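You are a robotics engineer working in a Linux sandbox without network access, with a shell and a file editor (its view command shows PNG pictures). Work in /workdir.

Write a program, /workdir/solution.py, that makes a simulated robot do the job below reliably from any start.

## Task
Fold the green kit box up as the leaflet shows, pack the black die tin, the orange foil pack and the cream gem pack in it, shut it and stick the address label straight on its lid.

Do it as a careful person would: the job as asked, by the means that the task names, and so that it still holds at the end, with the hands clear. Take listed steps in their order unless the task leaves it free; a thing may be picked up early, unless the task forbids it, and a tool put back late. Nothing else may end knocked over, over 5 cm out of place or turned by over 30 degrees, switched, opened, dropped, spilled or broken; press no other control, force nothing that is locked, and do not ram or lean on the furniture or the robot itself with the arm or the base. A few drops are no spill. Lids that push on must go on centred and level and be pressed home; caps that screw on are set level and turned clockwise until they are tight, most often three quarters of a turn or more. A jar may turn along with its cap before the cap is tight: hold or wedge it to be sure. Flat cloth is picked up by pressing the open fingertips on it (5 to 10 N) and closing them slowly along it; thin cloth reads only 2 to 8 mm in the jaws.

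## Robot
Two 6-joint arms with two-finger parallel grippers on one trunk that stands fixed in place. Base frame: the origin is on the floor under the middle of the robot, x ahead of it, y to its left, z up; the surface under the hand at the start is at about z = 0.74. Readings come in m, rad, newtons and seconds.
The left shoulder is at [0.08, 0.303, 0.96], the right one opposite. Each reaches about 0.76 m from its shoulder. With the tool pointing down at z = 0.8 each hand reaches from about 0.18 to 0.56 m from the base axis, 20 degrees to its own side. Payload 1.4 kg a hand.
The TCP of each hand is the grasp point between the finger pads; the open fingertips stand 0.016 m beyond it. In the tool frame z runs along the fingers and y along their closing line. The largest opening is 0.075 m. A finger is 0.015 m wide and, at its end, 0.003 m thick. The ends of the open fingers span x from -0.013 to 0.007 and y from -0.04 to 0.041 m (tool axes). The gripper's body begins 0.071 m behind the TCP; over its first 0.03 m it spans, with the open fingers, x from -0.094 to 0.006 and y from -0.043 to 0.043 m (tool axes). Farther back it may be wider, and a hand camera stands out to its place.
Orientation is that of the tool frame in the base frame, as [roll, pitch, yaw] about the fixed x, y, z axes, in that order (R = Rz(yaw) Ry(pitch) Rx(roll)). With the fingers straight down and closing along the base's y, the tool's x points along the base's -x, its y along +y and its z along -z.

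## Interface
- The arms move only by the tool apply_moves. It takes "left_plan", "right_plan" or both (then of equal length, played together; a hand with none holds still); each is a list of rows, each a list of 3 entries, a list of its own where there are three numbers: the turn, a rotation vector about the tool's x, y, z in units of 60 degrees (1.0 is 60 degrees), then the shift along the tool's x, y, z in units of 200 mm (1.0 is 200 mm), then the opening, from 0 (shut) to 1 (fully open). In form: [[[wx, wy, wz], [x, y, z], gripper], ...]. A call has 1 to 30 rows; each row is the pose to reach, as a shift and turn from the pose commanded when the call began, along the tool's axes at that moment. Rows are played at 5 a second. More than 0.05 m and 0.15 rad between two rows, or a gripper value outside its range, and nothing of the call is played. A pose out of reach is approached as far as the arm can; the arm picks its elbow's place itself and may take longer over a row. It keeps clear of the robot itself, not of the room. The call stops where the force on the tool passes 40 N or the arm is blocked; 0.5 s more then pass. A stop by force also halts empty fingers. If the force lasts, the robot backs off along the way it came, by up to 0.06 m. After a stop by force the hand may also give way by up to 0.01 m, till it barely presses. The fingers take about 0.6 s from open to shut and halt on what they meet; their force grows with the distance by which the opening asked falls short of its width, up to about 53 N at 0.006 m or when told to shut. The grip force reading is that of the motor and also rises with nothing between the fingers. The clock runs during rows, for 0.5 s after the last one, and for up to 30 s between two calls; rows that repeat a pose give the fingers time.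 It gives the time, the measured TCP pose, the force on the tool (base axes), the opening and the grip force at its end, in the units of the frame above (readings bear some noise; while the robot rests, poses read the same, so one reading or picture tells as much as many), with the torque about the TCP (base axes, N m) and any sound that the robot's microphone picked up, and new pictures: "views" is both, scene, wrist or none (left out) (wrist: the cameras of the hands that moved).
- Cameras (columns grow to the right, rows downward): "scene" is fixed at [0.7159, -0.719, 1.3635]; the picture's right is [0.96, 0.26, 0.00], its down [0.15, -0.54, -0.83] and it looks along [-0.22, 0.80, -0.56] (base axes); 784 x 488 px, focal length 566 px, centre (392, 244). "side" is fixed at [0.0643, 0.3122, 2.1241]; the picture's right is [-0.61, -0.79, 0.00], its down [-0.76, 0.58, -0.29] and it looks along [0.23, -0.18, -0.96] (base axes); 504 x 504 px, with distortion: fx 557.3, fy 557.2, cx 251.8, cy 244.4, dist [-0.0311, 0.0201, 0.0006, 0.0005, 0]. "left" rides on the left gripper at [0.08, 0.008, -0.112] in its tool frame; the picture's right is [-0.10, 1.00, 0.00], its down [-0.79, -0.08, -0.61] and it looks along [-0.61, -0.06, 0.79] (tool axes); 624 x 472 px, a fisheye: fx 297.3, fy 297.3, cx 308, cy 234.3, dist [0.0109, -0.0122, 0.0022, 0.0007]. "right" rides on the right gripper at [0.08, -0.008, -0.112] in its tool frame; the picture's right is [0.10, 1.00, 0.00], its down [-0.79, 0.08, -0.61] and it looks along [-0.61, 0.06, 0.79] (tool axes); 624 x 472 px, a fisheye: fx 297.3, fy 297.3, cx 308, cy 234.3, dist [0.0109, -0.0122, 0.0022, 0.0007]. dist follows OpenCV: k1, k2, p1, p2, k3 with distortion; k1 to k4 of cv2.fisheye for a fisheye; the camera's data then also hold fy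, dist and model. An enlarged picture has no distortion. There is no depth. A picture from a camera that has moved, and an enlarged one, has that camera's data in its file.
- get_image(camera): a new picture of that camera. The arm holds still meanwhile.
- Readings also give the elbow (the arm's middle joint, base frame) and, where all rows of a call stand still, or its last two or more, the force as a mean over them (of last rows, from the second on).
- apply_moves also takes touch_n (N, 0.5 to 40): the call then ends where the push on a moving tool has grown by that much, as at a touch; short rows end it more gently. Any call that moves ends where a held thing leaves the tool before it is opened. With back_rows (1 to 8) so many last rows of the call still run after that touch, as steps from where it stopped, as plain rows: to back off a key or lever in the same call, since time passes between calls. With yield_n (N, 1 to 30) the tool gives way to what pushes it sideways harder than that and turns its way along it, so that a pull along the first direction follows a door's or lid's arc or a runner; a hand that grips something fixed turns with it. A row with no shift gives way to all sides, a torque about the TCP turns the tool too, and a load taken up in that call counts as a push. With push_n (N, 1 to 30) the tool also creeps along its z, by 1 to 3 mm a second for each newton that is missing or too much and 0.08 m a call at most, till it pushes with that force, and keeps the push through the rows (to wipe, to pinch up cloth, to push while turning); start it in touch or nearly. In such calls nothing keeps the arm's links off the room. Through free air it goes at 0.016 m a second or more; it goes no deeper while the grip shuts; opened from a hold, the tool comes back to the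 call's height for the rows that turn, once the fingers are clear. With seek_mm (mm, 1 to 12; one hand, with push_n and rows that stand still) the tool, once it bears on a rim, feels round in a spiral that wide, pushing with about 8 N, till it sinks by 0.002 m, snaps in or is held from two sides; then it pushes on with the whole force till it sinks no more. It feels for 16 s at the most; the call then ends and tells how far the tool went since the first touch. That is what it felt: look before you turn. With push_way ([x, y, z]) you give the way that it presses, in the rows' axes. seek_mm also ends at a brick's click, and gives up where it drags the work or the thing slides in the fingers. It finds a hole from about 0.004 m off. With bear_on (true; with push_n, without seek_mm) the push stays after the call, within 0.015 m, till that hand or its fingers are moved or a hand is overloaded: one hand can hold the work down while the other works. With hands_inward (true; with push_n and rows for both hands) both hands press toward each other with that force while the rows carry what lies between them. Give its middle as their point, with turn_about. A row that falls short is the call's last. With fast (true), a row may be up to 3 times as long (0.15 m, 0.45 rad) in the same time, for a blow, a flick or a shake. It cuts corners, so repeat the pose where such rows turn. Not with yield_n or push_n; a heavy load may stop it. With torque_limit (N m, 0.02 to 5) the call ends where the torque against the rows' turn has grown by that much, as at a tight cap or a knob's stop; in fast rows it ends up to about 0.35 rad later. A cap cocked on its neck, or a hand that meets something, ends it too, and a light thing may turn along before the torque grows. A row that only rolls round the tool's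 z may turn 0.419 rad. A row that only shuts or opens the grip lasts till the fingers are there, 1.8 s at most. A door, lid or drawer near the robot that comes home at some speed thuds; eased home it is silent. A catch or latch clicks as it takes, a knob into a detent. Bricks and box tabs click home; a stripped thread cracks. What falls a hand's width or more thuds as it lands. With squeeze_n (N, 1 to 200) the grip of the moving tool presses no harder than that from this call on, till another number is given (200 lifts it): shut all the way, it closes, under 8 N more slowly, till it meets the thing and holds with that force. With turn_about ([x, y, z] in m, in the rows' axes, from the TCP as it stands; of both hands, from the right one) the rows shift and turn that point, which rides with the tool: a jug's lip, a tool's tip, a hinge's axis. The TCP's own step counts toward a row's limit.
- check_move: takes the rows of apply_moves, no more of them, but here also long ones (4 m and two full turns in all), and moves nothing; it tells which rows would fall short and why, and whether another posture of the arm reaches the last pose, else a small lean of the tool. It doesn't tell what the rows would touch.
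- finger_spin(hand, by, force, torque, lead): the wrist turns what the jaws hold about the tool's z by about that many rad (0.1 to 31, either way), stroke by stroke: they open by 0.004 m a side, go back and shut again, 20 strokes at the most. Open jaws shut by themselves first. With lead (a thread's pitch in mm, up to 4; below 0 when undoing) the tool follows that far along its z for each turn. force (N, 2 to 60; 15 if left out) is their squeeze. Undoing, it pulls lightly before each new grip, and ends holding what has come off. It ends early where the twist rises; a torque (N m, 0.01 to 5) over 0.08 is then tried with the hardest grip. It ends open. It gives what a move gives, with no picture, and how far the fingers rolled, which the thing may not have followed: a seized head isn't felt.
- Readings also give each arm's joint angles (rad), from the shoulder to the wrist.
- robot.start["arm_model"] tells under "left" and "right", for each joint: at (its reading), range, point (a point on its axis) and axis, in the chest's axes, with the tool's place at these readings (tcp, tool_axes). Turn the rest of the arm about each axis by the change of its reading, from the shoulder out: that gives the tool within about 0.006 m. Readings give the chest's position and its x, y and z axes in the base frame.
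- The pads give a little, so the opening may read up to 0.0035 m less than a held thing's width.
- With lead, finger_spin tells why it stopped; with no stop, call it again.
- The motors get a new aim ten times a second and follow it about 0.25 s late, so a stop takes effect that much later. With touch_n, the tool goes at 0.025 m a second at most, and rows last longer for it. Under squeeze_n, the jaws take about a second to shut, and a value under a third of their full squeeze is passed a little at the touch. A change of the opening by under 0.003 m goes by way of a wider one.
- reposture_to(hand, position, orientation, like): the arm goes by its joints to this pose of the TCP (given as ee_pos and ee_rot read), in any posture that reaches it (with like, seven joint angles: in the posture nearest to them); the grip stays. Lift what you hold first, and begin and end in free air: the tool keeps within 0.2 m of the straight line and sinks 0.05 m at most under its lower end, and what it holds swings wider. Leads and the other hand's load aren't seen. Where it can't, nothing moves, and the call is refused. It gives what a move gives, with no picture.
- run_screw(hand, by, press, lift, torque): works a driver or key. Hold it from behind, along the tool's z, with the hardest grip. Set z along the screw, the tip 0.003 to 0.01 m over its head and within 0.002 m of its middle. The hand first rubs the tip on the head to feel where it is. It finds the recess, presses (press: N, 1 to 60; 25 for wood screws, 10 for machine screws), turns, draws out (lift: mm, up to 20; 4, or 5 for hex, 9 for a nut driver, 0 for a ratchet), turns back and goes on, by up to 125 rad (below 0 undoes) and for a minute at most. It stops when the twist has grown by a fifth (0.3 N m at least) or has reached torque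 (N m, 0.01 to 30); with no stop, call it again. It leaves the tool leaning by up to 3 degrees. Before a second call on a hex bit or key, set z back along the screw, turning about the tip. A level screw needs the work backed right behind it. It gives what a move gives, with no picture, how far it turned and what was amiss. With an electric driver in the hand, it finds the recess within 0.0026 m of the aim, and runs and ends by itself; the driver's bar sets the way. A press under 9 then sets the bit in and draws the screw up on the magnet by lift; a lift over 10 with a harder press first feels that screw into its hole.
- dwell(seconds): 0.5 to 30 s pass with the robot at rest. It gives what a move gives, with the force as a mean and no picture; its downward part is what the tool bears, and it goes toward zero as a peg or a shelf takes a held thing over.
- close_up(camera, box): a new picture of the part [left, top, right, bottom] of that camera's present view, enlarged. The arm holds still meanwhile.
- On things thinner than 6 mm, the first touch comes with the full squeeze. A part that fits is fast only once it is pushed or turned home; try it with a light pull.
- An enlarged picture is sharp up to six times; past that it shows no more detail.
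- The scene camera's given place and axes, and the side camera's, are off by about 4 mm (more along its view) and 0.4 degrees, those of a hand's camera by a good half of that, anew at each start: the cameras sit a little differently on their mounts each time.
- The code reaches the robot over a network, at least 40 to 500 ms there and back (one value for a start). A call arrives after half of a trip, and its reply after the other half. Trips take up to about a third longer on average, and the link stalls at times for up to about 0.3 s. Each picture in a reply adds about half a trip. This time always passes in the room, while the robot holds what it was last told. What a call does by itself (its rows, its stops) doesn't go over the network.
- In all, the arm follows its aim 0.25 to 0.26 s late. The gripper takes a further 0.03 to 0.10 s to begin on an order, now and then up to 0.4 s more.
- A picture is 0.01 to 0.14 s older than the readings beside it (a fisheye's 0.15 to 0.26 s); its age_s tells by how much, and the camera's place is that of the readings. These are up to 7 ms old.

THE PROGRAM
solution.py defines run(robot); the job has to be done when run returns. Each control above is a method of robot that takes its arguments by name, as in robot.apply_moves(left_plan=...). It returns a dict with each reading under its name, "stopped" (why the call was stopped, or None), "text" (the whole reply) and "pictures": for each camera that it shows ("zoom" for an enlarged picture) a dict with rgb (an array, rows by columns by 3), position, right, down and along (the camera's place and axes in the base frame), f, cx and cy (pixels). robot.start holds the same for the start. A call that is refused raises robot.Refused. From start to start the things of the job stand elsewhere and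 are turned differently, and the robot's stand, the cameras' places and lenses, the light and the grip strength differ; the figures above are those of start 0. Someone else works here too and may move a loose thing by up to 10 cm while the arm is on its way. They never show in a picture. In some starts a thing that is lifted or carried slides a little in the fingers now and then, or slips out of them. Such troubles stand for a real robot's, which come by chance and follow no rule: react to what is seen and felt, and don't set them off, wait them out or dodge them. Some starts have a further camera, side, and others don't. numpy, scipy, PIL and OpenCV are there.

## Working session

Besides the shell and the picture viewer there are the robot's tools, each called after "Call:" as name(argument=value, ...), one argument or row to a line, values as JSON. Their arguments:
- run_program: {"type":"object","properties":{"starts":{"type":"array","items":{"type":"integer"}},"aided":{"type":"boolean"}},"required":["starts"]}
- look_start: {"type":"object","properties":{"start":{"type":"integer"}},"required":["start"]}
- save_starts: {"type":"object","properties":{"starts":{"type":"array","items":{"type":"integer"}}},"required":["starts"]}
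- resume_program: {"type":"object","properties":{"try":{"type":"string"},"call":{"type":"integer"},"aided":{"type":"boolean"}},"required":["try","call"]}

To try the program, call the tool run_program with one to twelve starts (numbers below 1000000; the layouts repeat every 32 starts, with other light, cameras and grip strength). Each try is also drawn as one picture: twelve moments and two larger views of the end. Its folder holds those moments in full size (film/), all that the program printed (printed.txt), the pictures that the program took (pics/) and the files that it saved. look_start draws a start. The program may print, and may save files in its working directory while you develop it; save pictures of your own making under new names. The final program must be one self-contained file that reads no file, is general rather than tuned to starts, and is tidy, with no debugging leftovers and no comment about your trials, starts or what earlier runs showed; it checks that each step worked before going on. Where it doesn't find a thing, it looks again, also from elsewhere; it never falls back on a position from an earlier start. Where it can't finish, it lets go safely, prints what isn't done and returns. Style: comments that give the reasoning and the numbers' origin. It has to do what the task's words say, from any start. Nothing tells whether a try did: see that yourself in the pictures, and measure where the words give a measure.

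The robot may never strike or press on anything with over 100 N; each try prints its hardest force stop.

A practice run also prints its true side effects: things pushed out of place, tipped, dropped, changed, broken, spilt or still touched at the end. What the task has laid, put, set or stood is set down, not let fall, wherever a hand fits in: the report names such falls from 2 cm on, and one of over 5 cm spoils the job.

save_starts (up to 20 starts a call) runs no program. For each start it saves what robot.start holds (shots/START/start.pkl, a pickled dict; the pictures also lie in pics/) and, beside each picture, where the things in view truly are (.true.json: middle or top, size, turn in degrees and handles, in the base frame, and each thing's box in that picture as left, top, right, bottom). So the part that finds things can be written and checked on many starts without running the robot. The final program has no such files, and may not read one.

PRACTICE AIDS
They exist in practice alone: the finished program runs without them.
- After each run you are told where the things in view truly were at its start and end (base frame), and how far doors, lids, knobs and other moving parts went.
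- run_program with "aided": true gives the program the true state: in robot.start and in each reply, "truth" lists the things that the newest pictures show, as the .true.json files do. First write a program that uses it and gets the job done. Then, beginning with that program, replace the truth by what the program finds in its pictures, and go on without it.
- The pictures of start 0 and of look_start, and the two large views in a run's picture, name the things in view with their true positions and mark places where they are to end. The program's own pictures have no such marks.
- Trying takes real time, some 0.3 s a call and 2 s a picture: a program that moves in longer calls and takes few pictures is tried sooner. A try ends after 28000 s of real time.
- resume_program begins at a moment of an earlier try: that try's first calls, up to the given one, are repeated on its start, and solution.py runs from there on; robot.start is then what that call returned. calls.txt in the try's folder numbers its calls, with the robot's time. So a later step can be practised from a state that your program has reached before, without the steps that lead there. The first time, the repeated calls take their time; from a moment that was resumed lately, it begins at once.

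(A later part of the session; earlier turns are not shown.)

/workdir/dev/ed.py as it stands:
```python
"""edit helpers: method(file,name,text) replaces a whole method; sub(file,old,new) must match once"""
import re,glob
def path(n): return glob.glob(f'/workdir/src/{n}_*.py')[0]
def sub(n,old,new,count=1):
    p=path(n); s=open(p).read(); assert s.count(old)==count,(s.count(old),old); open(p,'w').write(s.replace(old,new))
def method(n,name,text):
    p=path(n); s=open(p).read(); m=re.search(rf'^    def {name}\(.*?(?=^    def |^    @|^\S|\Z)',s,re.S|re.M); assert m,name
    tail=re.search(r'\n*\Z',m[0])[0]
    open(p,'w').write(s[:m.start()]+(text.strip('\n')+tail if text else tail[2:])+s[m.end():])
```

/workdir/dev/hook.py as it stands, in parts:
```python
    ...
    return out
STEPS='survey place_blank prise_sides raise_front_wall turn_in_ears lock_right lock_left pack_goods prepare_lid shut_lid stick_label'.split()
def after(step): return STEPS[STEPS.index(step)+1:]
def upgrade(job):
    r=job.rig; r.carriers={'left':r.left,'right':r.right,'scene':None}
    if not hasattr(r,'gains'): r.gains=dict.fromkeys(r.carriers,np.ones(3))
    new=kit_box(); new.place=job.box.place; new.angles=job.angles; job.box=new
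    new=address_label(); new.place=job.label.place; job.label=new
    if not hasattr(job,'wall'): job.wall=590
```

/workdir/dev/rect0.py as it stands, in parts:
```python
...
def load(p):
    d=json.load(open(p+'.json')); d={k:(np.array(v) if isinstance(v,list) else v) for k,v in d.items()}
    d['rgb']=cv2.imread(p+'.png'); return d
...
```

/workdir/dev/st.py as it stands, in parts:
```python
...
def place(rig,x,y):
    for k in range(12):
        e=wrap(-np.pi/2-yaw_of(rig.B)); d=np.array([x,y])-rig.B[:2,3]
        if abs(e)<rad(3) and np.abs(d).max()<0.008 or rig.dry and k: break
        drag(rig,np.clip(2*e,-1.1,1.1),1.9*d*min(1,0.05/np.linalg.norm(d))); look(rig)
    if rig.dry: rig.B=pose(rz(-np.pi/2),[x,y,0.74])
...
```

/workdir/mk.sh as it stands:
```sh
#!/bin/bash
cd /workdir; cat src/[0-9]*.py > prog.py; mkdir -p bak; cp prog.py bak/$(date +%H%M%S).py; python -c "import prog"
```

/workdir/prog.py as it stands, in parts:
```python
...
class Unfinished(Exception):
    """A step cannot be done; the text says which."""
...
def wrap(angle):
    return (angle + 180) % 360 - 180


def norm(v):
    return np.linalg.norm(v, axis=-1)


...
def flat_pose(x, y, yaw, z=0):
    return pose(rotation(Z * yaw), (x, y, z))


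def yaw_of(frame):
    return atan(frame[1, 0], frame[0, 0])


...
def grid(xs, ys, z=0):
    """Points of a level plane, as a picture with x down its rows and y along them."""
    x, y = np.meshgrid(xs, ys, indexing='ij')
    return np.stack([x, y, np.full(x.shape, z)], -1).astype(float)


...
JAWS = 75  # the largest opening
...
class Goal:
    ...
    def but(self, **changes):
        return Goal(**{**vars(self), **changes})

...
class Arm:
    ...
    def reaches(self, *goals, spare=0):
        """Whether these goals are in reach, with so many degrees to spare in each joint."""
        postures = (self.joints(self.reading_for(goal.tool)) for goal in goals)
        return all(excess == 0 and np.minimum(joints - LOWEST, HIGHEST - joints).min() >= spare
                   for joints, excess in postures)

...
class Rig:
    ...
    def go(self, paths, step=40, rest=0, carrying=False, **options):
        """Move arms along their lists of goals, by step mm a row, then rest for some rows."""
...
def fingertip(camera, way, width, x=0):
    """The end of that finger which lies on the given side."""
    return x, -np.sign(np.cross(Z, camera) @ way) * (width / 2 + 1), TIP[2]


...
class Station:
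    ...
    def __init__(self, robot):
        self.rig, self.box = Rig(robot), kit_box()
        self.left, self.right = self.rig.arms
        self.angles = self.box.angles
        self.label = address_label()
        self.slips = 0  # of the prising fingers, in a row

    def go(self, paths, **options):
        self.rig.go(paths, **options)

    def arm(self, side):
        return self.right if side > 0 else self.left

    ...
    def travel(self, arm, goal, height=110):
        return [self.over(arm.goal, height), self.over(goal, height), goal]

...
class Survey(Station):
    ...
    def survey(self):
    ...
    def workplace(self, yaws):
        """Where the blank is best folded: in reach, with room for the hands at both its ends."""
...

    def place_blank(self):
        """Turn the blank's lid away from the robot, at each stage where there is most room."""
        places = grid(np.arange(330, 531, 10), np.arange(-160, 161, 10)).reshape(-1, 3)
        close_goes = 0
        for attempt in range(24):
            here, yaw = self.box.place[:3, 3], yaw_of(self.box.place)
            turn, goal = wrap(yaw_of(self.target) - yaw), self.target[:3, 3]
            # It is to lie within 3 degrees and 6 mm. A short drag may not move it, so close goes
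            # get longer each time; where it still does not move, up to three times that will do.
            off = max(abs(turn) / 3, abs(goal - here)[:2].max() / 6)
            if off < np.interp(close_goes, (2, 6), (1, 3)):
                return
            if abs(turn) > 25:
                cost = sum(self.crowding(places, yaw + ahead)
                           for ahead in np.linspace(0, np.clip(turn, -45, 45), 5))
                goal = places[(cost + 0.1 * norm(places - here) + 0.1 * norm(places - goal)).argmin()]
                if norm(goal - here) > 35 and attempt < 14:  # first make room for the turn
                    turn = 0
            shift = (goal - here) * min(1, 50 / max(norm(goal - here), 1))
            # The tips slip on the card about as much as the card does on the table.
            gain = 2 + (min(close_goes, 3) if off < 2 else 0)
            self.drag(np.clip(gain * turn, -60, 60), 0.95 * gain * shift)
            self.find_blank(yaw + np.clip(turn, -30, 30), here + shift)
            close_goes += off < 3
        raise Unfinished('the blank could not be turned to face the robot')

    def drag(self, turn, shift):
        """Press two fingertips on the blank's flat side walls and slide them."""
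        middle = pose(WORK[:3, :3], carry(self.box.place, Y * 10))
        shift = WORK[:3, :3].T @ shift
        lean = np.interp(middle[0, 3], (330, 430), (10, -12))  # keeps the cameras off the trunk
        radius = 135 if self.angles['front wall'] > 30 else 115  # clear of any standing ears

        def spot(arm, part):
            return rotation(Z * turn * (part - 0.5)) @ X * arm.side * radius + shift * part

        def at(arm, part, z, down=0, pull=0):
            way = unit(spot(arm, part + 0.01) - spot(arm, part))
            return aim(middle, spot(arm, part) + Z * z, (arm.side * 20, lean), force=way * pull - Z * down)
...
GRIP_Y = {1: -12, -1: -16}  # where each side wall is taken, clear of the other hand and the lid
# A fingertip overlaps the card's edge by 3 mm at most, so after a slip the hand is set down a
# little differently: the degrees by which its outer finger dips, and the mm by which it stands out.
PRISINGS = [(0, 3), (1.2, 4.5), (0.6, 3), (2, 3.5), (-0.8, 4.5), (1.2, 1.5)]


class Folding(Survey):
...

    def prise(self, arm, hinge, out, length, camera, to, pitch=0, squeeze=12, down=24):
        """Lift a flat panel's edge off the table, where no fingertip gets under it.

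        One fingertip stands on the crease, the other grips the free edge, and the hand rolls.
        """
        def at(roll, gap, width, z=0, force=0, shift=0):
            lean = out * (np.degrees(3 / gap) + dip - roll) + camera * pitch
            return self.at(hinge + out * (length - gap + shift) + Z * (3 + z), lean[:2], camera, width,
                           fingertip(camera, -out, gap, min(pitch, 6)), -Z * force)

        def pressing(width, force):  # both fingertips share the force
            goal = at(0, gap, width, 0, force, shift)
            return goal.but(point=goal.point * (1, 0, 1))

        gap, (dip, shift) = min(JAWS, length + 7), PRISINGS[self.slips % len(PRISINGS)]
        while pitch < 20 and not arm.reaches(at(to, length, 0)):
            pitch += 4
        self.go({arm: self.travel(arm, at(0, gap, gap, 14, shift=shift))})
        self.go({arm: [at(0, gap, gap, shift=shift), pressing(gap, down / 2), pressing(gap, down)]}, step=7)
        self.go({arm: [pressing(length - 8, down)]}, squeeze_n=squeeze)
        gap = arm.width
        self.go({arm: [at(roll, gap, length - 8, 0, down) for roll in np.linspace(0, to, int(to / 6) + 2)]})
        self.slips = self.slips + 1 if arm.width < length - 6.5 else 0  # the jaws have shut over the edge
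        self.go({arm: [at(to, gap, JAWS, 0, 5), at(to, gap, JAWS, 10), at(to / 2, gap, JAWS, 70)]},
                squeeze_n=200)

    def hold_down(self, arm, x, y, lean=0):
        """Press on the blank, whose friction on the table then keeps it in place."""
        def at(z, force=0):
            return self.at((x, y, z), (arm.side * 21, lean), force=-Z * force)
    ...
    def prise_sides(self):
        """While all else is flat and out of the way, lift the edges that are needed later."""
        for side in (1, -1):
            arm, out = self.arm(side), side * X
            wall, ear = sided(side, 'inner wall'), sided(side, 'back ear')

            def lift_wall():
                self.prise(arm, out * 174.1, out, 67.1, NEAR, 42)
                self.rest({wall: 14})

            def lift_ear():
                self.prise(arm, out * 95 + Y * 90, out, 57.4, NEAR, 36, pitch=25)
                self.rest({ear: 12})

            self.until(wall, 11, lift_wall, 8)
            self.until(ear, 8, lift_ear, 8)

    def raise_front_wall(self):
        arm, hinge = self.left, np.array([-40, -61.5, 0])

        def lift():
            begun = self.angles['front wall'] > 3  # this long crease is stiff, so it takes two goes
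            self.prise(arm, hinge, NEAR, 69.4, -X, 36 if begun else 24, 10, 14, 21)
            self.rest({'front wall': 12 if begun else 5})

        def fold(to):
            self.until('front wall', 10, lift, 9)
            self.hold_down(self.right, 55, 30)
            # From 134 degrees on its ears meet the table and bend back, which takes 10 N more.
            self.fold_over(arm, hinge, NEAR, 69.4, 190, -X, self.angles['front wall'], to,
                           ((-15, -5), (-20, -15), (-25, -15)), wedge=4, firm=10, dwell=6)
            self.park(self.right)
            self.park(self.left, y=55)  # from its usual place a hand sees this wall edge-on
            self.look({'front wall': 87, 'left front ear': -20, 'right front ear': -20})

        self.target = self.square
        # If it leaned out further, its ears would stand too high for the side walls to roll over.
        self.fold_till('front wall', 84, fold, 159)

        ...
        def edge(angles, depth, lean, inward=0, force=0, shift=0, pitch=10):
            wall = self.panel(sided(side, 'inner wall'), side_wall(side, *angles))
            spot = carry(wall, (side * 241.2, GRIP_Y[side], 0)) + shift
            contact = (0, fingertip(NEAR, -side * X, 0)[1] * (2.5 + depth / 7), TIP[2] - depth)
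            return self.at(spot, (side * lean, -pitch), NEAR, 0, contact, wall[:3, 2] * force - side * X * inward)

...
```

```bash
cd /workdir; python - <<'E'
import sys; sys.path[:0]=['dev']
from ed import *
method(4,'place_blank','''
    def place_blank(self):
        """Turn the blank's lid away from the robot, at each stage where there is most room."""
        places = grid(np.arange(330, 531, 10), np.arange(-160, 161, 10)).reshape(-1, 3)
        close_goes = 0
        for attempt in range(24):
            here, yaw = self.box.place[:3, 3], yaw_of(self.box.place)
            turn, goal = wrap(yaw_of(self.target) - yaw), self.target[:3, 3]
            # It is to lie within 3 degrees and 6 mm. A short drag may not move it, so close goes
            # get longer each time; where it still does not move, up to three times that will do.
            off = max(abs(turn) / 3, abs(goal - here)[:2].max() / 6)
            if off < np.interp(close_goes, (2, 6), (1, 3)):
                return
            if abs(turn) > 25:
                cost = sum(self.crowding(places, yaw + ahead)
                           for ahead in np.linspace(0, np.clip(turn, -45, 45), 5))
                goal = places[(cost + 0.1 * norm(places - here) + 0.1 * norm(places - goal)).argmin()]
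                if norm(goal - here) > 35 and attempt < 14:  # first make room for the turn
                    turn = 0
            shift = self.next_shift(goal, yaw + np.clip(turn, -30, 30), attempt < 14)
            # The tips slip on the card about as much as the card does on the table.
            gain = 2 + (min(close_goes, 3) if off < 2 else 0)
            self.drag(np.clip(gain * turn, -60, 60), 0.9 * gain * shift)
            self.find_blank(yaw + np.clip(turn, -30, 30), here + shift)
            close_goes += off < 3
        raise Unfinished('the blank could not be turned to face the robot')

    def next_shift(self, goal, yaw, careful):
        """Up to 50 mm toward a goal; if careful, round what the blank would otherwise push along."""
        here = self.box.place[:3, 3]
        if norm(goal - here) < 20:
            return goal - here
        shifts = grid(np.arange(-50, 51, 5), np.arange(-50, 51, 5)).reshape(-1, 3)
        shifts = shifts[(norm(shifts) > 10) & (norm(shifts) <= 50)]
        crowding = sum(np.maximum(self.crowding(here + shifts * part, yaw), self.crowding(goal[None], yaw))
                       for part in (0.5, 1))
        return shifts[(norm(here + shifts - goal) + 1.5 * careful * crowding).argmin()]
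''')
method(5,'prise','''
    def prise(self, arm, hinge, out, length, camera, to, pitch=0, squeeze=12, down=24):
        """Lift a flat panel's edge off the table, where no fingertip gets under it.

        One fingertip stands on the crease, the other grips the free edge, and the hand rolls.
        """
        def at(roll, gap, width, z=0, force=0, shift=0):
            lean = out * (np.degrees(3 / gap) + self.dip - roll) + camera * pitch
            return self.at(hinge + out * (length - gap + shift) + Z * (3 + z), lean[:2], camera, width,
                           fingertip(camera, -out, gap, min(pitch, 6)), -Z * force)

        def pressing(width, force):  # both fingertips share the force
            goal = at(0, gap, width, 0, force, 3)
            return goal.but(point=goal.point * (1, 0, 1))

        gap = min(JAWS, length + 7)
        while pitch < 20 and not arm.reaches(at(to, length, 0)):
            pitch += 4
        self.go({arm: self.travel(arm, at(0, gap, gap, 14, shift=3))})
        self.go({arm: [at(0, gap, gap, shift=3), pressing(gap, down / 2), pressing(gap, down)]}, step=7)
        self.go({arm: [pressing(length - 8, down)]}, squeeze_n=squeeze)
        gap = arm.width
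        self.go({arm: [at(roll, gap, length - 8, 0, down) for roll in np.linspace(0, to, int(to / 6) + 2)]})
        # A degree of tilt decides which fingertip bears. If it was the outer one, the inner one slid
        # onto the panel; if the outer one stood too high, the jaws have shut over the edge.
        self.dip += -0.5 if gap < length - 4.5 else 0.7 if arm.width < length - 6.5 else 0
        self.go({arm: [at(to, gap, JAWS, 0, 5), at(to, gap, JAWS, 10), at(to / 2, gap, JAWS, 70)]},
                squeeze_n=200)
''')
sub(5,'''# A fingertip overlaps the card's edge by 3 mm at most, so after a slip the hand is set down a
# little differently: the degrees by which its outer finger dips, and the mm by which it stands out.
PRISINGS = [(0, 3), (1.2, 4.5), (0.6, 3), (2, 3.5), (-0.8, 4.5), (1.2, 1.5)]
''','')
sub(4,"self.slips = 0  # of the prising fingers, in a row","self.dip = 0  # the degrees by which a prising hand lowers its outer finger")
sub(5,"arm, out = self.arm(side), side * X\n","arm, out, self.dip = self.arm(side), side * X, 0\n")
sub(5,"        self.target = self.square\n","        self.target, self.dip = self.square, 0\n")
E
./mk.sh; cat > /tmp/sim.py <<'E'
import sys,glob; sys.path[:0]=['/workdir','/workdir/dev']
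from hook import *
rng=np.random.default_rng(0); seen=set()
class S(Job):
    def drag(s,turn,shift):
        a=s.box.place; s.n+=1
        for p in np.linspace(0,1,5)[1:]:
            P=a[:3,3]+shift/1.8*p; y=yaw_of(a)+turn/1.8*p; s.worst=max(s.worst,s.crowding(P[None],y)[0]-10)
        s.box.place=flat_pose(*(P[:2]+rng.normal(0,1,2)*(1+abs(turn)/12)),y); s.tr.append(np.r_[s.box.place[:2,3],y].round())
    def find_blank(s,*a): pass
class O(S):
    def next_shift(s,goal,yaw,c): return S.next_shift(s,goal,yaw,False)
for d in sorted(glob.glob('runs/09[789]_*')+glob.glob('runs/10*'),reverse=True):
    k=int(d.split('start')[1]); k=k%32 if k%32!=9 else k
    if k in seen or not os.path.exists(d+'/survey.pkl'): continue
    seen.add(k); o=[]
    for c in (O,S):
        job,_,_=pickle.load(open(d+'/survey.pkl','rb')); job.__class__=c; upgrade(job); job.target=job.workplace([-106,-102,-90,-78,-74]); job.n=0; job.worst=-10; job.tr=[]
        try: job.place_blank()
        except Unfinished: job.n=99
        o.append('%d drags worst %.0f'%(job.n,job.worst))
    print(d[5:],job.target[:2,3],round(yaw_of(job.target)),o)
E
python /tmp/sim.py; for d in runs/100_*; do grep -B3 'prise L (-40,-6' $d/log.txt | grep -A1 'prise L (-40,-9' | grep -o 'w[0-9.]*$' | head -0; awk '/== prise_sides/,/== raise_front/' $d/log.txt | grep ' prise \| look' | awk '{if($1=="look"){for(i=1;i<=NF;i++) if($i=="front") printf "->%s | ",$(i+1)} else {n++; if(n%5==3||n%5==4) printf "%s ",$NF}} END{print ""}'; done
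```

```text
101_start97 [390. 120.] -90 ['7 drags worst -9', '7 drags worst -8']
101_start80 [395. 120.] -90 ['4 drags worst -5', '4 drags worst -5']
101_start73 [420.  60.] -90 ['3 drags worst -4', '3 drags worst -4']
101_start6 [390. -10.] -90 ['8 drags worst -10', '9 drags worst 4']
101_start105 [415.  85.] -102 ['3 drags worst 15', '4 drags worst -5']
100_start8 [390. -80.] -90 ['1 drags worst -4', '2 drags worst -4']
100_start68 [385. -60.] -90 ['8 drags worst -5', '8 drags worst -10']
100_start67 [375. -20.] -90 ['2 drags worst 11', '2 drags worst 9']
100_start66 [375. -60.] -90 ['3 drags worst -10', '3 drags worst -10']
100_start5 [385.  20.] -90 ['1 drags worst -10', '1 drags worst -10']
100_start45 [375. 100.] -90 ['3 drags worst -10', '3 drags worst -10']
100_start44 [390.  60.] -90 ['2 drags worst -9', '2 drags worst -8']
100_start32 [385.  90.] -90 ['6 drags worst -5', '7 drags worst -5']
100_start18 [375.  60.] -74 ['4 drags worst -8', '4 drags worst -8']
098_start42 [385. 100.] -90 ['2 drags worst -10', '2 drags worst -10']
098_start41 [420.  55.] -90 ['3 drags worst -4', '3 drags worst -4']
098_start39 [380.  95.] -90 ['2 drags worst -9', '2 drags worst -9']
098_start19 [390. -10.] -90 ['3 drags worst -10', '3 drags worst -10']
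098_start17 [380.  80.] -90 ['1 drags worst -10', '1 drags worst -10']
098_start15 [415.  20.] -90 ['2 drags worst -10', '2 drags worst -10']
098_start14 [380.  65.] -90 ['4 drags worst -8', '4 drags worst -8']
098_start11 [380.  -5.] -90 ['7 drags worst -10', '5 drags worst -10']
097_start9 [415.  85.] -102 ['3 drags worst 9', '3 drags worst -8']

w67.3 w65.9 ->4/5 | w67.0 w65.1 ->14/13 | ->91/90 | 
w67.9 w66.3 ->4/5 | w67.0 w64.8 ->16/14 | ->87/88 | 
w67.6 w66.0 ->3/4 | w67.6 w64.8 ->14/13 | ->89/89 | 
w65.0 w64.4 ->3/4 | w66.2 w65.2 ->13/13 | ->88/88 | 
w64.5 w63.8 ->3/4 | w65.3 w64.8 ->12/12 | ->85/84 | 
w67.2 w66.0 ->7/5 | w68.3 w64.9 ->15/14 | ->89/89 | 
w64.6 w64.3 ->3/3 | w64.3 w64.3 ->12/12 | ->89/89 | 
w67.4 w66.1 ->5/5 | w67.1 w65.0 ->15/13 | ->92/92 | 
w65.6 w64.2 ->3/4 | w65.4 w65.2 ->11/12 | ->89/88 | 

w65.6 w65.5 ->3/4 | w67.2 w65.5 ->15/13 | ->92/92 | 
```

```bash
cd /workdir; sed -i 's/if gap < length - 4.5 else/if gap < length - 5 else/' src/5_fold.py; awk 'length>110 {print FILENAME":"FNR": "$0}' src/*.py | sed 's#src/##'; python -m pyflakes prog.py 2>&1 | head; python -m pycodestyle --max-line-length=110 prog.py 2>&1 | head -3
```

```text
3_see.py:229:         banded = (self.is_cut[chosen] & (self.has_colour is is_card) & (((view.eye - middle) * out).sum(1) > 0)
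3_see.py:323:             points = centre + grid(steps, steps)[..., :2] @ [across, unit(np.cross(across, centre - view.eye))]
3_see.py:330:             scores.append(sum(own[self.cast(frames, eye, points)[0] >= 0].sum() for eye, points, own in evidence))
3_see.py:362:                     score = score + cv2.matchTemplate(test, part.astype(np.float32), cv2.TM_CCORR) / part.sum()
4_job.py:64:         return (carry(arm.tool, arm.goal.point) - carry(arm.goal.tool, arm.goal.point)) @ self.box.place[:3, :3]
4_job.py:154:                 box.outline(views, [{'lid': lid, 'flap': flap} for lid in range(0, 97, 8) for flap in range(0, 106, 15)],
4_job.py:312:         return norm(np.maximum(0, abs(carry(inverse(self.feeder), points)[..., :2] - (0, 38)) - FEEDER[:2] / 2))
4_job.py:327:             lacks = np.maximum(0, [22 - room, 55 - gap, 105 - gap, self.near_edge - nearest, 375 - places[:, 0]])
5_fold.py:275:         return self.at(spot, (side * lean, -pitch), NEAR, width, fingertip(NEAR, -side * X, width, 6), wall[:3, 2] * force)
5_fold.py:285:             return self.at(spot, (side * lean, -pitch), NEAR, 0, contact, wall[:3, 2] * force - side * X * inward)
5_fold.py:291:         self.go({arm: [edge(start, depth, lean, shift=side * X * 7), edge(start, depth, lean, press)]}, step=6)
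5_fold.py:292:         self.go({arm: [edge((max(outer, a), 3, bent + more), max(depth, deep), lean + (32 - lean) * part, press * hard, 1.5,
6_pack.py:103:         spots = [(400, 420), (260, 330), (260, 500), (500, 320), (460, 520), (370, 250), (560, 430), (340, 560), box]
6_pack.py:195:         share, count, _ = good.model.fit([view], np.array([0.5, 5, 0.5, 12, 0.5, 2]), reaches=(24, 12, 8, 5, 3, 2))
7_shut.py:30:             return self.at(carry(self.lid_panel('lid', back, lid), (-68, 188.5, 1.5)), (-70, 90 - back - lid), -X,
7_shut.py:59:             wing = self.lid_panel(name, back + give * (np.interp(angle, stages, (back, 90, 90, 88, 84, 84)) - back),
7_shut.py:150:         self.go({arm: [arm.goal.but(force=(0, 0, 0)).shifted(Z * 35), at(55, rest, 0, 30, 16, 30), at(55, rest, 0, 26)]})
7_shut.py:151:         self.go({arm: [at(55, angle, force * (angle - rest) / (to - rest)) for angle in np.linspace(rest, to, 7)]},
7_shut.py:161:         self.go({arm: [at(70, 100, 0, 20), at(66, 100, 0, 30).shifted(Z * 20), self.aside(arm, 200, -80, 140)]})
8_label.py:57:                         *(self.holding(self.feeder, held, slope, *spot) for spot in ((-50, 15, 44), (-26, -32, 44), (7, 80))),
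8_label.py:58:                         *(self.holding(lid, held, LAYING, *spot) for spot in ((-5, 55), (-15, 0), (-45, 5))), spare=6):
8_label.py:71:         self.go({self.left: [at(0)] + [at(angle, 0, 2) for angle in np.linspace(0, turn, 4)] + [at(turn, 20)]}, step=8)
python3.13: No module named pyflakes
python3.13: No module named pycodestyle
```

```bash
cd /workdir; sed -n 111,422p src/3_see.py
```

```text
        column, row = (part.astype(np.float32) for part in self.pixels(points))
        return cv2.remap(self.image, column, row, cv2.INTER_LINEAR, borderMode=cv2.BORDER_REPLICATE)

    def sees(self, points):
        """Which points lie in the picture with no part of the robot before them."""
        column, row = self.pixels(points)
        height, width = self.lens['rgb'].shape[:2]
        rays, distance = unit(points - self.eye), norm(points - self.eye)
        # A fisheye's corners are black from 62 degrees off its axis.
        free = ((column > 3) & (column < width - 4) & (row > 3) & (row < height - 4)
                & (rays @ self.camera[:3, 2] > cos(60)))
        for centre, radius in zip(self.balls[0] - self.eye, self.balls[1]):
            if norm(centre) > radius + 25:  # leaves out the camera's own housing
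                along = np.clip(rays @ centre, 0, distance)
                free &= centre @ centre - along * (2 * (rays @ centre) - along) > radius ** 2
        return free


class Sheet:
    """A thing made of flat panels joined by creases, where it stands and how it is folded.

    Each panel is given as its parent, a point on its crease, the way from the crease out
    over the panel, and its outline, all as they lie when the sheet is flat. A pack is a sheet
    of one thick panel. Around it lies any colour but its own, unless around tells which.
    """

    def __init__(self, panels, thickness, has_colour, around=None):
        self.panels, self.thickness = panels, thickness
        self.has_colour, self.around = has_colour, around
        self.names = list(panels)
        self.place, self.angles = np.eye(4), dict.fromkeys(self.names[1:], 0.)
        self.outlines = [np.array(panel[3], float) for panel in panels.values()]
        self.corner = np.vstack(self.outlines).min(0) - 3
        size = (np.vstack(self.outlines).max(0) + 5 - self.corner).astype(int)
        self.owner = np.full(size[::-1], -1, np.int32)  # the panel at each mm of the flat sheet
        self.moves = np.eye(len(panels), dtype=bool)  # which panels ride on which crease
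        rim = []
        for i, (outline, (parent, *_)) in enumerate(zip(self.outlines, panels.values())):
            cv2.fillPoly(self.owner, [np.round(outline - self.corner).astype(np.int32)], i)
            if parent:
                self.moves[:, i] |= self.moves[:, self.names.index(parent)]
            way = np.sign(cv2.contourArea(outline.astype(np.float32), True))
            for a, b in zip(outline, np.roll(outline, -1, 0)):
                along, count = unit(b - a), int(norm(b - a) / 5)
                rim += [(i, *(a + (b - a) * (k + 0.5) / count), way * along[1], -way * along[0])
                        for k in range(count)]
        self.rim = np.array(rim)  # a point every 5 mm: its panel, its place and its way outward
        cells = np.round(self.rim[:, 1:3] + 1.9 * self.rim[:, 3:] - self.corner).astype(int)
        own, beside = self.rim[:, 0].astype(int), self.owner[cells[:, 1], cells[:, 0]]
        self.is_cut = (beside < 0) | ~(self.moves | self.moves.T)[own, beside]  # or else a crease

    def is_outside(self, colours):
        return self.around(colours) if self.around else ~self.has_colour(colours)

    def is_inside(self, colours):
        return self.has_colour(colours) & ~self.is_outside(colours)

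    def folded(self, angles):
        """For each panel, the pose that takes its flat points to where these angles put them."""
        frames = {}
        for name, (parent, crease, out, _) in self.panels.items():
            turn = np.array([out[1], -out[0], 0, 0, 0, 0.]) * angles.get(name, 0)
            hinge = np.r_[crease, self.thickness / 2]
            frames[name] = frames.get(parent, np.eye(4)) @ twist(turn, hinge)
        return frames

    def frames(self):
        return self.place @ np.array(list(self.folded(self.angles).values()))

    def overlap(self, centres, radii):
        """How deep any of these balls reaches over the rim of any panel."""
        frames = self.frames()[self.rim[:, 0].astype(int), :3]
        points = np.einsum('nij,nj->ni', frames[:, :, :2], self.rim[:, 1:3]) + frames[:, :, 3]
        return (radii - norm(points[:, None] - centres)).max()

    def cast(self, frames, eye, points):
        """For the ray through each point: the first panel met, or -1, and how far off that is."""
        rays = unit(points - eye)
        first, nearest = np.full(len(rays), -1), np.full(len(rays), 1e6)
        for i, frame in enumerate(frames):
            start, ways = carry(inverse(frame), eye), rays @ frame[:3, :3]
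            far = (self.thickness / 2 - start[2]) / np.where(abs(ways[:, 2]) > 1e-6, ways[:, 2], 1e-6)
            cells = np.clip(start[:2] + ways[:, :2] * far[:, None] - self.corner + 0.5,
                            0, np.array(self.owner.shape[::-1]) - 1).astype(int)
            met = (self.owner[cells[:, 1], cells[:, 0]] == i) & (far > 0) & (far < nearest)
            first[met], nearest[met] = i, far[met]
        return first, nearest

    def edges(self, view, cover=None, only=None):
        """The points of the panels' rims that should show as edges in a view.

        Gives each one's panel, its place, the way across it as the camera sees it, the size
        of a pixel there, whether more of the sheet lies beyond it, and whether the cut lies before it.
        """
        frames = self.frames()
        chosen = slice(None) if only is None else only[self.rim[:, 0].astype(int)]
        rim = self.rim[chosen]
        panel = rim[:, 0].astype(int)
        axes = frames[panel, :3]
        flat = np.c_[rim[:, 1:3], np.full(len(panel), self.thickness / 2), np.ones(len(panel))]
        middle = np.einsum('nij,nj->ni', axes, flat)
        out, up = np.einsum('nij,nj->ni', axes[:, :, :2], rim[:, 3:]), axes[:, :, 2]
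        distance = norm(middle - view.eye)
        across = unit(np.cross(np.cross(up, out), middle - view.eye))
        across *= np.sign((across * out).sum(1))[:, None]
        # Of a thick rim's two edges the outer one bounds what is seen.
        points = middle + up * (np.sign((across * up).sum(1)) * self.thickness / 2)[:, None]
        pixel = distance / view.lens['f']
        aside = across * 3 * pixel[:, None]
        met, far = self.cast(frames, view.eye, np.vstack([middle - out, middle - aside, points + aside]))
        (_, inside, outside), (before, _, beyond) = met.reshape(3, -1), far.reshape(3, -1)
        # Between two panels an edge shows only if they face different ways or stand apart.
        normals = frames[:, :3, 2]
        behind = view.eye + unit(points + aside - view.eye) * beyond[:, None] - middle
        shows = ((outside < 0) | ((normals[inside] * normals[outside]).sum(1) < cos(35))
                 | (abs((behind * up).sum(1)) > 8))
        # From 2 pixels on, the cut of the card shows as a brown band. Before more card its outer
        # side is the clear one, before the table its inner side.
        banded = (self.is_cut[chosen] & (self.has_colour is is_card) & (((view.eye - middle) * out).sum(1) > 0)
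                  & (self.thickness * abs((across * up).sum(1)) > 2.2 * pixel))
        points = np.where((banded & (outside < 0))[:, None], 2 * middle - points, points)
        banded &= outside >= 0
        shows = (shows & (inside >= 0) | banded) & (before > distance - 6) & view.sees(points)
        if cover:
            shows &= cover.cast(cover.frames(), view.eye, points)[1] > distance - 6
        return [part[shows] for part in (panel, points, across, pixel, outside >= 0, banded)]

    def match(self, view, reach, cover=None, only=None):
        """Search up to reach pixels across each edge; give the edges with how far off each is."""
        panel, points, across, pixel, inner, banded = self.edges(view, cover, only)
        if not len(panel):
            return panel, points, across, pixel, np.zeros(0)
        offsets = np.arange(-reach - 3, reach + 4)
        colours = view.colours(points[:, None] + (across * pixel[:, None])[:, None] * offsets[:, None])
        own = ~self.is_outside(colours)
        slope = norm(colours[:, 2:] - colours[:, :-2])
        before, peak, after = slope[:, 1:-3], slope[:, 2:-2], slope[:, 3:-1]
        contrast = peak / (norm(colours[:, 3:-3]) + 20)
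        fits = (np.where(banded[:, None], ~own[:, 1:-5], own[:, :-6]) & (own[:, 6:] == inner[:, None])
                & (peak >= before) & (peak > after) & (contrast > 0.07))
        worth = fits * np.minimum(contrast, 0.5) * np.exp(-(offsets[3:-3] / reach) ** 2)
        best = (np.arange(len(panel)), worth.argmax(1))
        fraction = (before - after)[best] / np.minimum(2 * (before - 2 * peak + after)[best], -1e-6)
        return panel, points, across, pixel, np.where(fits[best], best[1] - reach + fraction, np.nan)

    def fit(self, views, place_doubt, angle_doubts=None, reaches=(12, 8, 5, 3, 2), cover=None, only=None):
        """Move the sheet, its creases and the cameras till its edges lie on the pictures' edges.

        Each may go about as far as its doubt, the sheet's being turns and shifts in its own axes.
        Gives the share of the edges that were found, their number, and the covariance left.
        """
        creases = list(angle_doubts or {})
        doubts = np.r_[place_doubt, [angle_doubts[c] for c in creases], *(v.doubt for v in views)]
        prior, moved = np.diag(1 / np.maximum(doubts, 1e-3) ** 2), np.zeros(len(doubts))
        for reach in reaches:
            frames, slopes, misses, expected = self.frames(), [], [], 0
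            for k, view in enumerate(views):
                found = self.match(view, reach, cover, only)
                expected += len(found[0])
                panel, points, across, pixel, miss = (part[np.isfinite(found[4])] for part in found)

                def effect(centre):
                    turn = np.radians(np.cross(points - centre, across))
                    return np.c_[turn, across] / pixel[:, None]

                slope = np.zeros((len(miss), len(doubts)))
                slope[:, :6] = effect(self.place[:3, 3]) @ np.kron(np.eye(2), self.place[:3, :3])
                for j, name in enumerate(creases):
                    i, (_, crease, out, _) = self.names.index(name), self.panels[name]
                    turn = effect(carry(frames[i], np.r_[crease, self.thickness / 2]))[:, :3]
                    slope[:, 6 + j] = self.moves[i, panel] * (turn @ frames[i, :3, :2] @ (out[1], -out[0]))
                first = 6 + len(creases) + 6 * k
                slope[:, first:first + 6] = -effect(view.eye)
                slopes.append(slope)
                misses.append(miss)
            slope, miss, step = np.vstack(slopes), np.concatenate(misses), np.zeros(len(doubts))
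            for scale in (1, 0.5, 0.3, 0.3):
                # Far-off matches count less and less. A point counts as good to 1.5 pixels,
                # since neighbours err together.
                weight = 1 / (1 + ((miss - slope @ step) / (scale * reach)) ** 2) ** 2 / 1.5 ** 2
                covariance = np.linalg.inv(slope.T * weight @ slope + prior)
                step = covariance @ (slope.T * weight @ miss - prior @ moved)
            moved += step
            self.place = self.place @ twist(step[:6])
            for name, change in zip(creases, step[6:]):
                self.angles[name] += change
            for view, change in zip(views, step[6 + len(creases):].reshape(-1, 6)):
                view.camera = twist(change, view.eye) @ view.camera
        count = int((abs(miss - slope @ step) < 1.5).sum())
        return count / max(expected, 1), count, covariance

    def scan(self, views, choices, only):
        """Take that choice of crease angles at which most edges of the given panels are found.

        The first choice is the expected one, and each 7 degrees from it cost one point of an edge.
        """
        scores = []
        for choice in choices:
            self.angles.update(choice)
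            misses = np.concatenate([self.match(view, 7, only=only)[4] for view in views])
            surprise = sum(abs(choice[name] - choices[0][name]) for name in choice) / 7
            scores.append(np.nan_to_num(0.7 - abs(misses) / 10, nan=-0.5).sum() - surprise)
        self.angles.update(choices[int(np.argmax(scores))])

    def outline(self, views, choices, centre, radius):
        """Take that choice of crease angles at which the silhouette best covers the sheet's colour.

        It is coarser than a scan of edges, but does not depend on how many edges show.
        """
        steps, evidence = np.arange(-radius, radius, 5), []
        for view in views:
            across = unit(np.cross(Z, centre - view.eye))
            points = centre + grid(steps, steps)[..., :2] @ [across, unit(np.cross(across, centre - view.eye))]
            seen = view.sees(view.eye + 3 * (points - view.eye))
            evidence.append((view.eye, points[seen], self.has_colour(view.colours(points))[seen] - 0.5))
        scores = []
        for choice in choices:
            self.angles.update(choice)
            frames = self.frames()
            scores.append(sum(own[self.cast(frames, eye, points)[0] >= 0].sum() for eye, points, own in evidence))
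        self.angles.update(choices[int(np.argmax(scores))])

    def riding(self, creases):
        """Which panels move with any of these creases."""
        return self.moves[[self.names.index(name) for name in creases]].any(0)

    def search(self, views, radius, turns, cell):
        """Put the sheet where its silhouette best covers its colour, within a radius and turns.

        The pictures are laid on the plane that the sheet stands on, where a shift of the sheet
        is nearly a shift of its silhouette. Gives the match, 1 for a perfect one.
        """
        centre, start = self.place[:3, 3].copy(), self.place
        half = int(norm(np.vstack(self.outlines)).max() / cell) + 8
        steps = np.arange(-half - radius // cell, half + radius // cell + 1) * cell
        ground = grid(centre[0] + steps, centre[1] + steps, centre[2])
        maps = [[view.sees(ground) * (test(view.colours(ground)) - np.float32(0.5))
                 for test in (self.is_inside, self.is_outside)] for view in views]
        best = (-np.inf, start)
        for turn in turns:
            self.place, score = twist(np.r_[Z * turn, 0, 0, 0], centre) @ start, 0
            for view, evidence in zip(views, maps):
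                shape = np.zeros((2 * half + 1,) * 2, np.uint8)
                for frame, outline in zip(self.frames(), self.outlines):
                    corners = carry(frame, [(*p, z) for p in outline for z in (0, self.thickness)])
                    height = view.eye[2] - centre[2]
                    stretch = height / np.maximum(view.eye[2] - corners[:, 2:], height / 3)
                    cells = ((view.eye + (corners - view.eye) * stretch - centre) / cell + half)[:, 1::-1]
                    cv2.fillConvexPoly(shape, cv2.convexHull(np.round(cells).astype(np.int32)), 1)
                ring = cv2.dilate(shape, np.ones((9, 9), np.uint8)) - shape
                for part, test in zip((shape, ring), evidence):
                    score = score + cv2.matchTemplate(test, part.astype(np.float32), cv2.TM_CCORR) / part.sum()
            _, top, _, (column, row) = cv2.minMaxLoc(score)
            if top > best[0]:
                best = (top, pose(place=(steps[row + half], steps[column + half], 0)) @ self.place)
        self.place = best[1]
        return best[0] / len(views)


def mirrored(half):
    return half + [(-x, y) for x, y in half[::-1]]


def slab(length, width, thickness, *colours):
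    outline = mirrored([(length / 2, -width / 2), (length / 2, width / 2)])
    return Sheet({'slab': (None, (0, 0), Y, outline)}, thickness, *colours)


def address_label():
    """90 by 60 mm, with y toward the end that is peeled last. It bends in thirds."""
    return Sheet({name: (parent, (0, y), Y, mirrored([(30, y), (30, y + 30)])) for name, parent, y in (
        ('held', None, -45), ('middle', 'held', -15), ('free', 'middle', 15))}, 0.2, is_label)


def sided(side, name):
    return ('right ' if side > 0 else 'left ') + name


def side_wall(side, *angles):
    return dict(zip((sided(side, name) for name in ('outer wall', 'wall top', 'inner wall')), angles))


def kit_box():
    """The blank, measured from enlarged pictures of it. Its card is 3 mm thick."""
    panels = {
        'floor': (None, (0, 0), Y, mirrored([(98.4, -61.5), (98.4, 61.5)])),
        'front wall': ('floor', (0, -61.5), -Y, mirrored(
            [(0.1, -120.4), (7.4, -123.5), (10.5, -130.9), (95, -130.9), (95, -61.5)])),
        'back wall': ('floor', (0, 61.5), Y, mirrored([(95, 61.5), (95, 128.5), (88, 130.5)])),
        'lid': ('back wall', (0, 130.5), Y, mirrored([(86.8, 130.5), (86.8, 250.2)])),
        'flap': ('lid', (0, 250.2), Y, mirrored(
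            [(82.1, 250.2), (82.2, 292.1), (78.6, 302.5), (71.4, 308.8), (62.7, 312)]))}
    right = {
        'front ear': ('front wall', 95, [(95, -128.9), (127.9, -126.6), (152.6, -112.9),
                                         (152.5, -69), (149, -65), (95, -65)]),
        'back ear': ('back wall', 95, [(95, 65), (149, 65), (152.4, 69), (152.3, 112.1),
                                       (127.3, 125.7), (95, 128.5)]),
        'outer wall': ('floor', 98.4, [(98.4, -61.5), (105, -63.2), (167.4, -62.8),
                                       (167.4, 62.6), (105, 62.8), (98.4, 61.5)]),
        'wall top': ('outer wall', 167.4, [(167.4, -59), (174.1, -58.6), (174.1, 58.4), (167.4, 58.8)]),
        'inner wall': ('wall top', 174.1, [
            (174.1, -58.6), (241.2, -55.7), (241.2, -42), (245, -41), (245, -23), (241.2, -22),
            (241.2, 22), (245, 23), (245, 41), (241.2, 42), (241.2, 55.7), (174.1, 58.4)]),
        'wing': ('lid', 86.8, [(86.8, 130.5), (99.7, 135.8), (110.9, 141.4), (123.5, 152),
                               (135.9, 167), (146.8, 183.7), (146.8, 221.8), (86.8, 243)])}
    for side in (1, -1):
        for name, (parent, crease, outline) in right.items():
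            panels[sided(side, name)] = (parent if parent in panels else sided(side, parent),
                                         (side * crease, 0), side * X, [(side * x, y) for x, y in outline])
    return Sheet(panels, 3, is_card)
```

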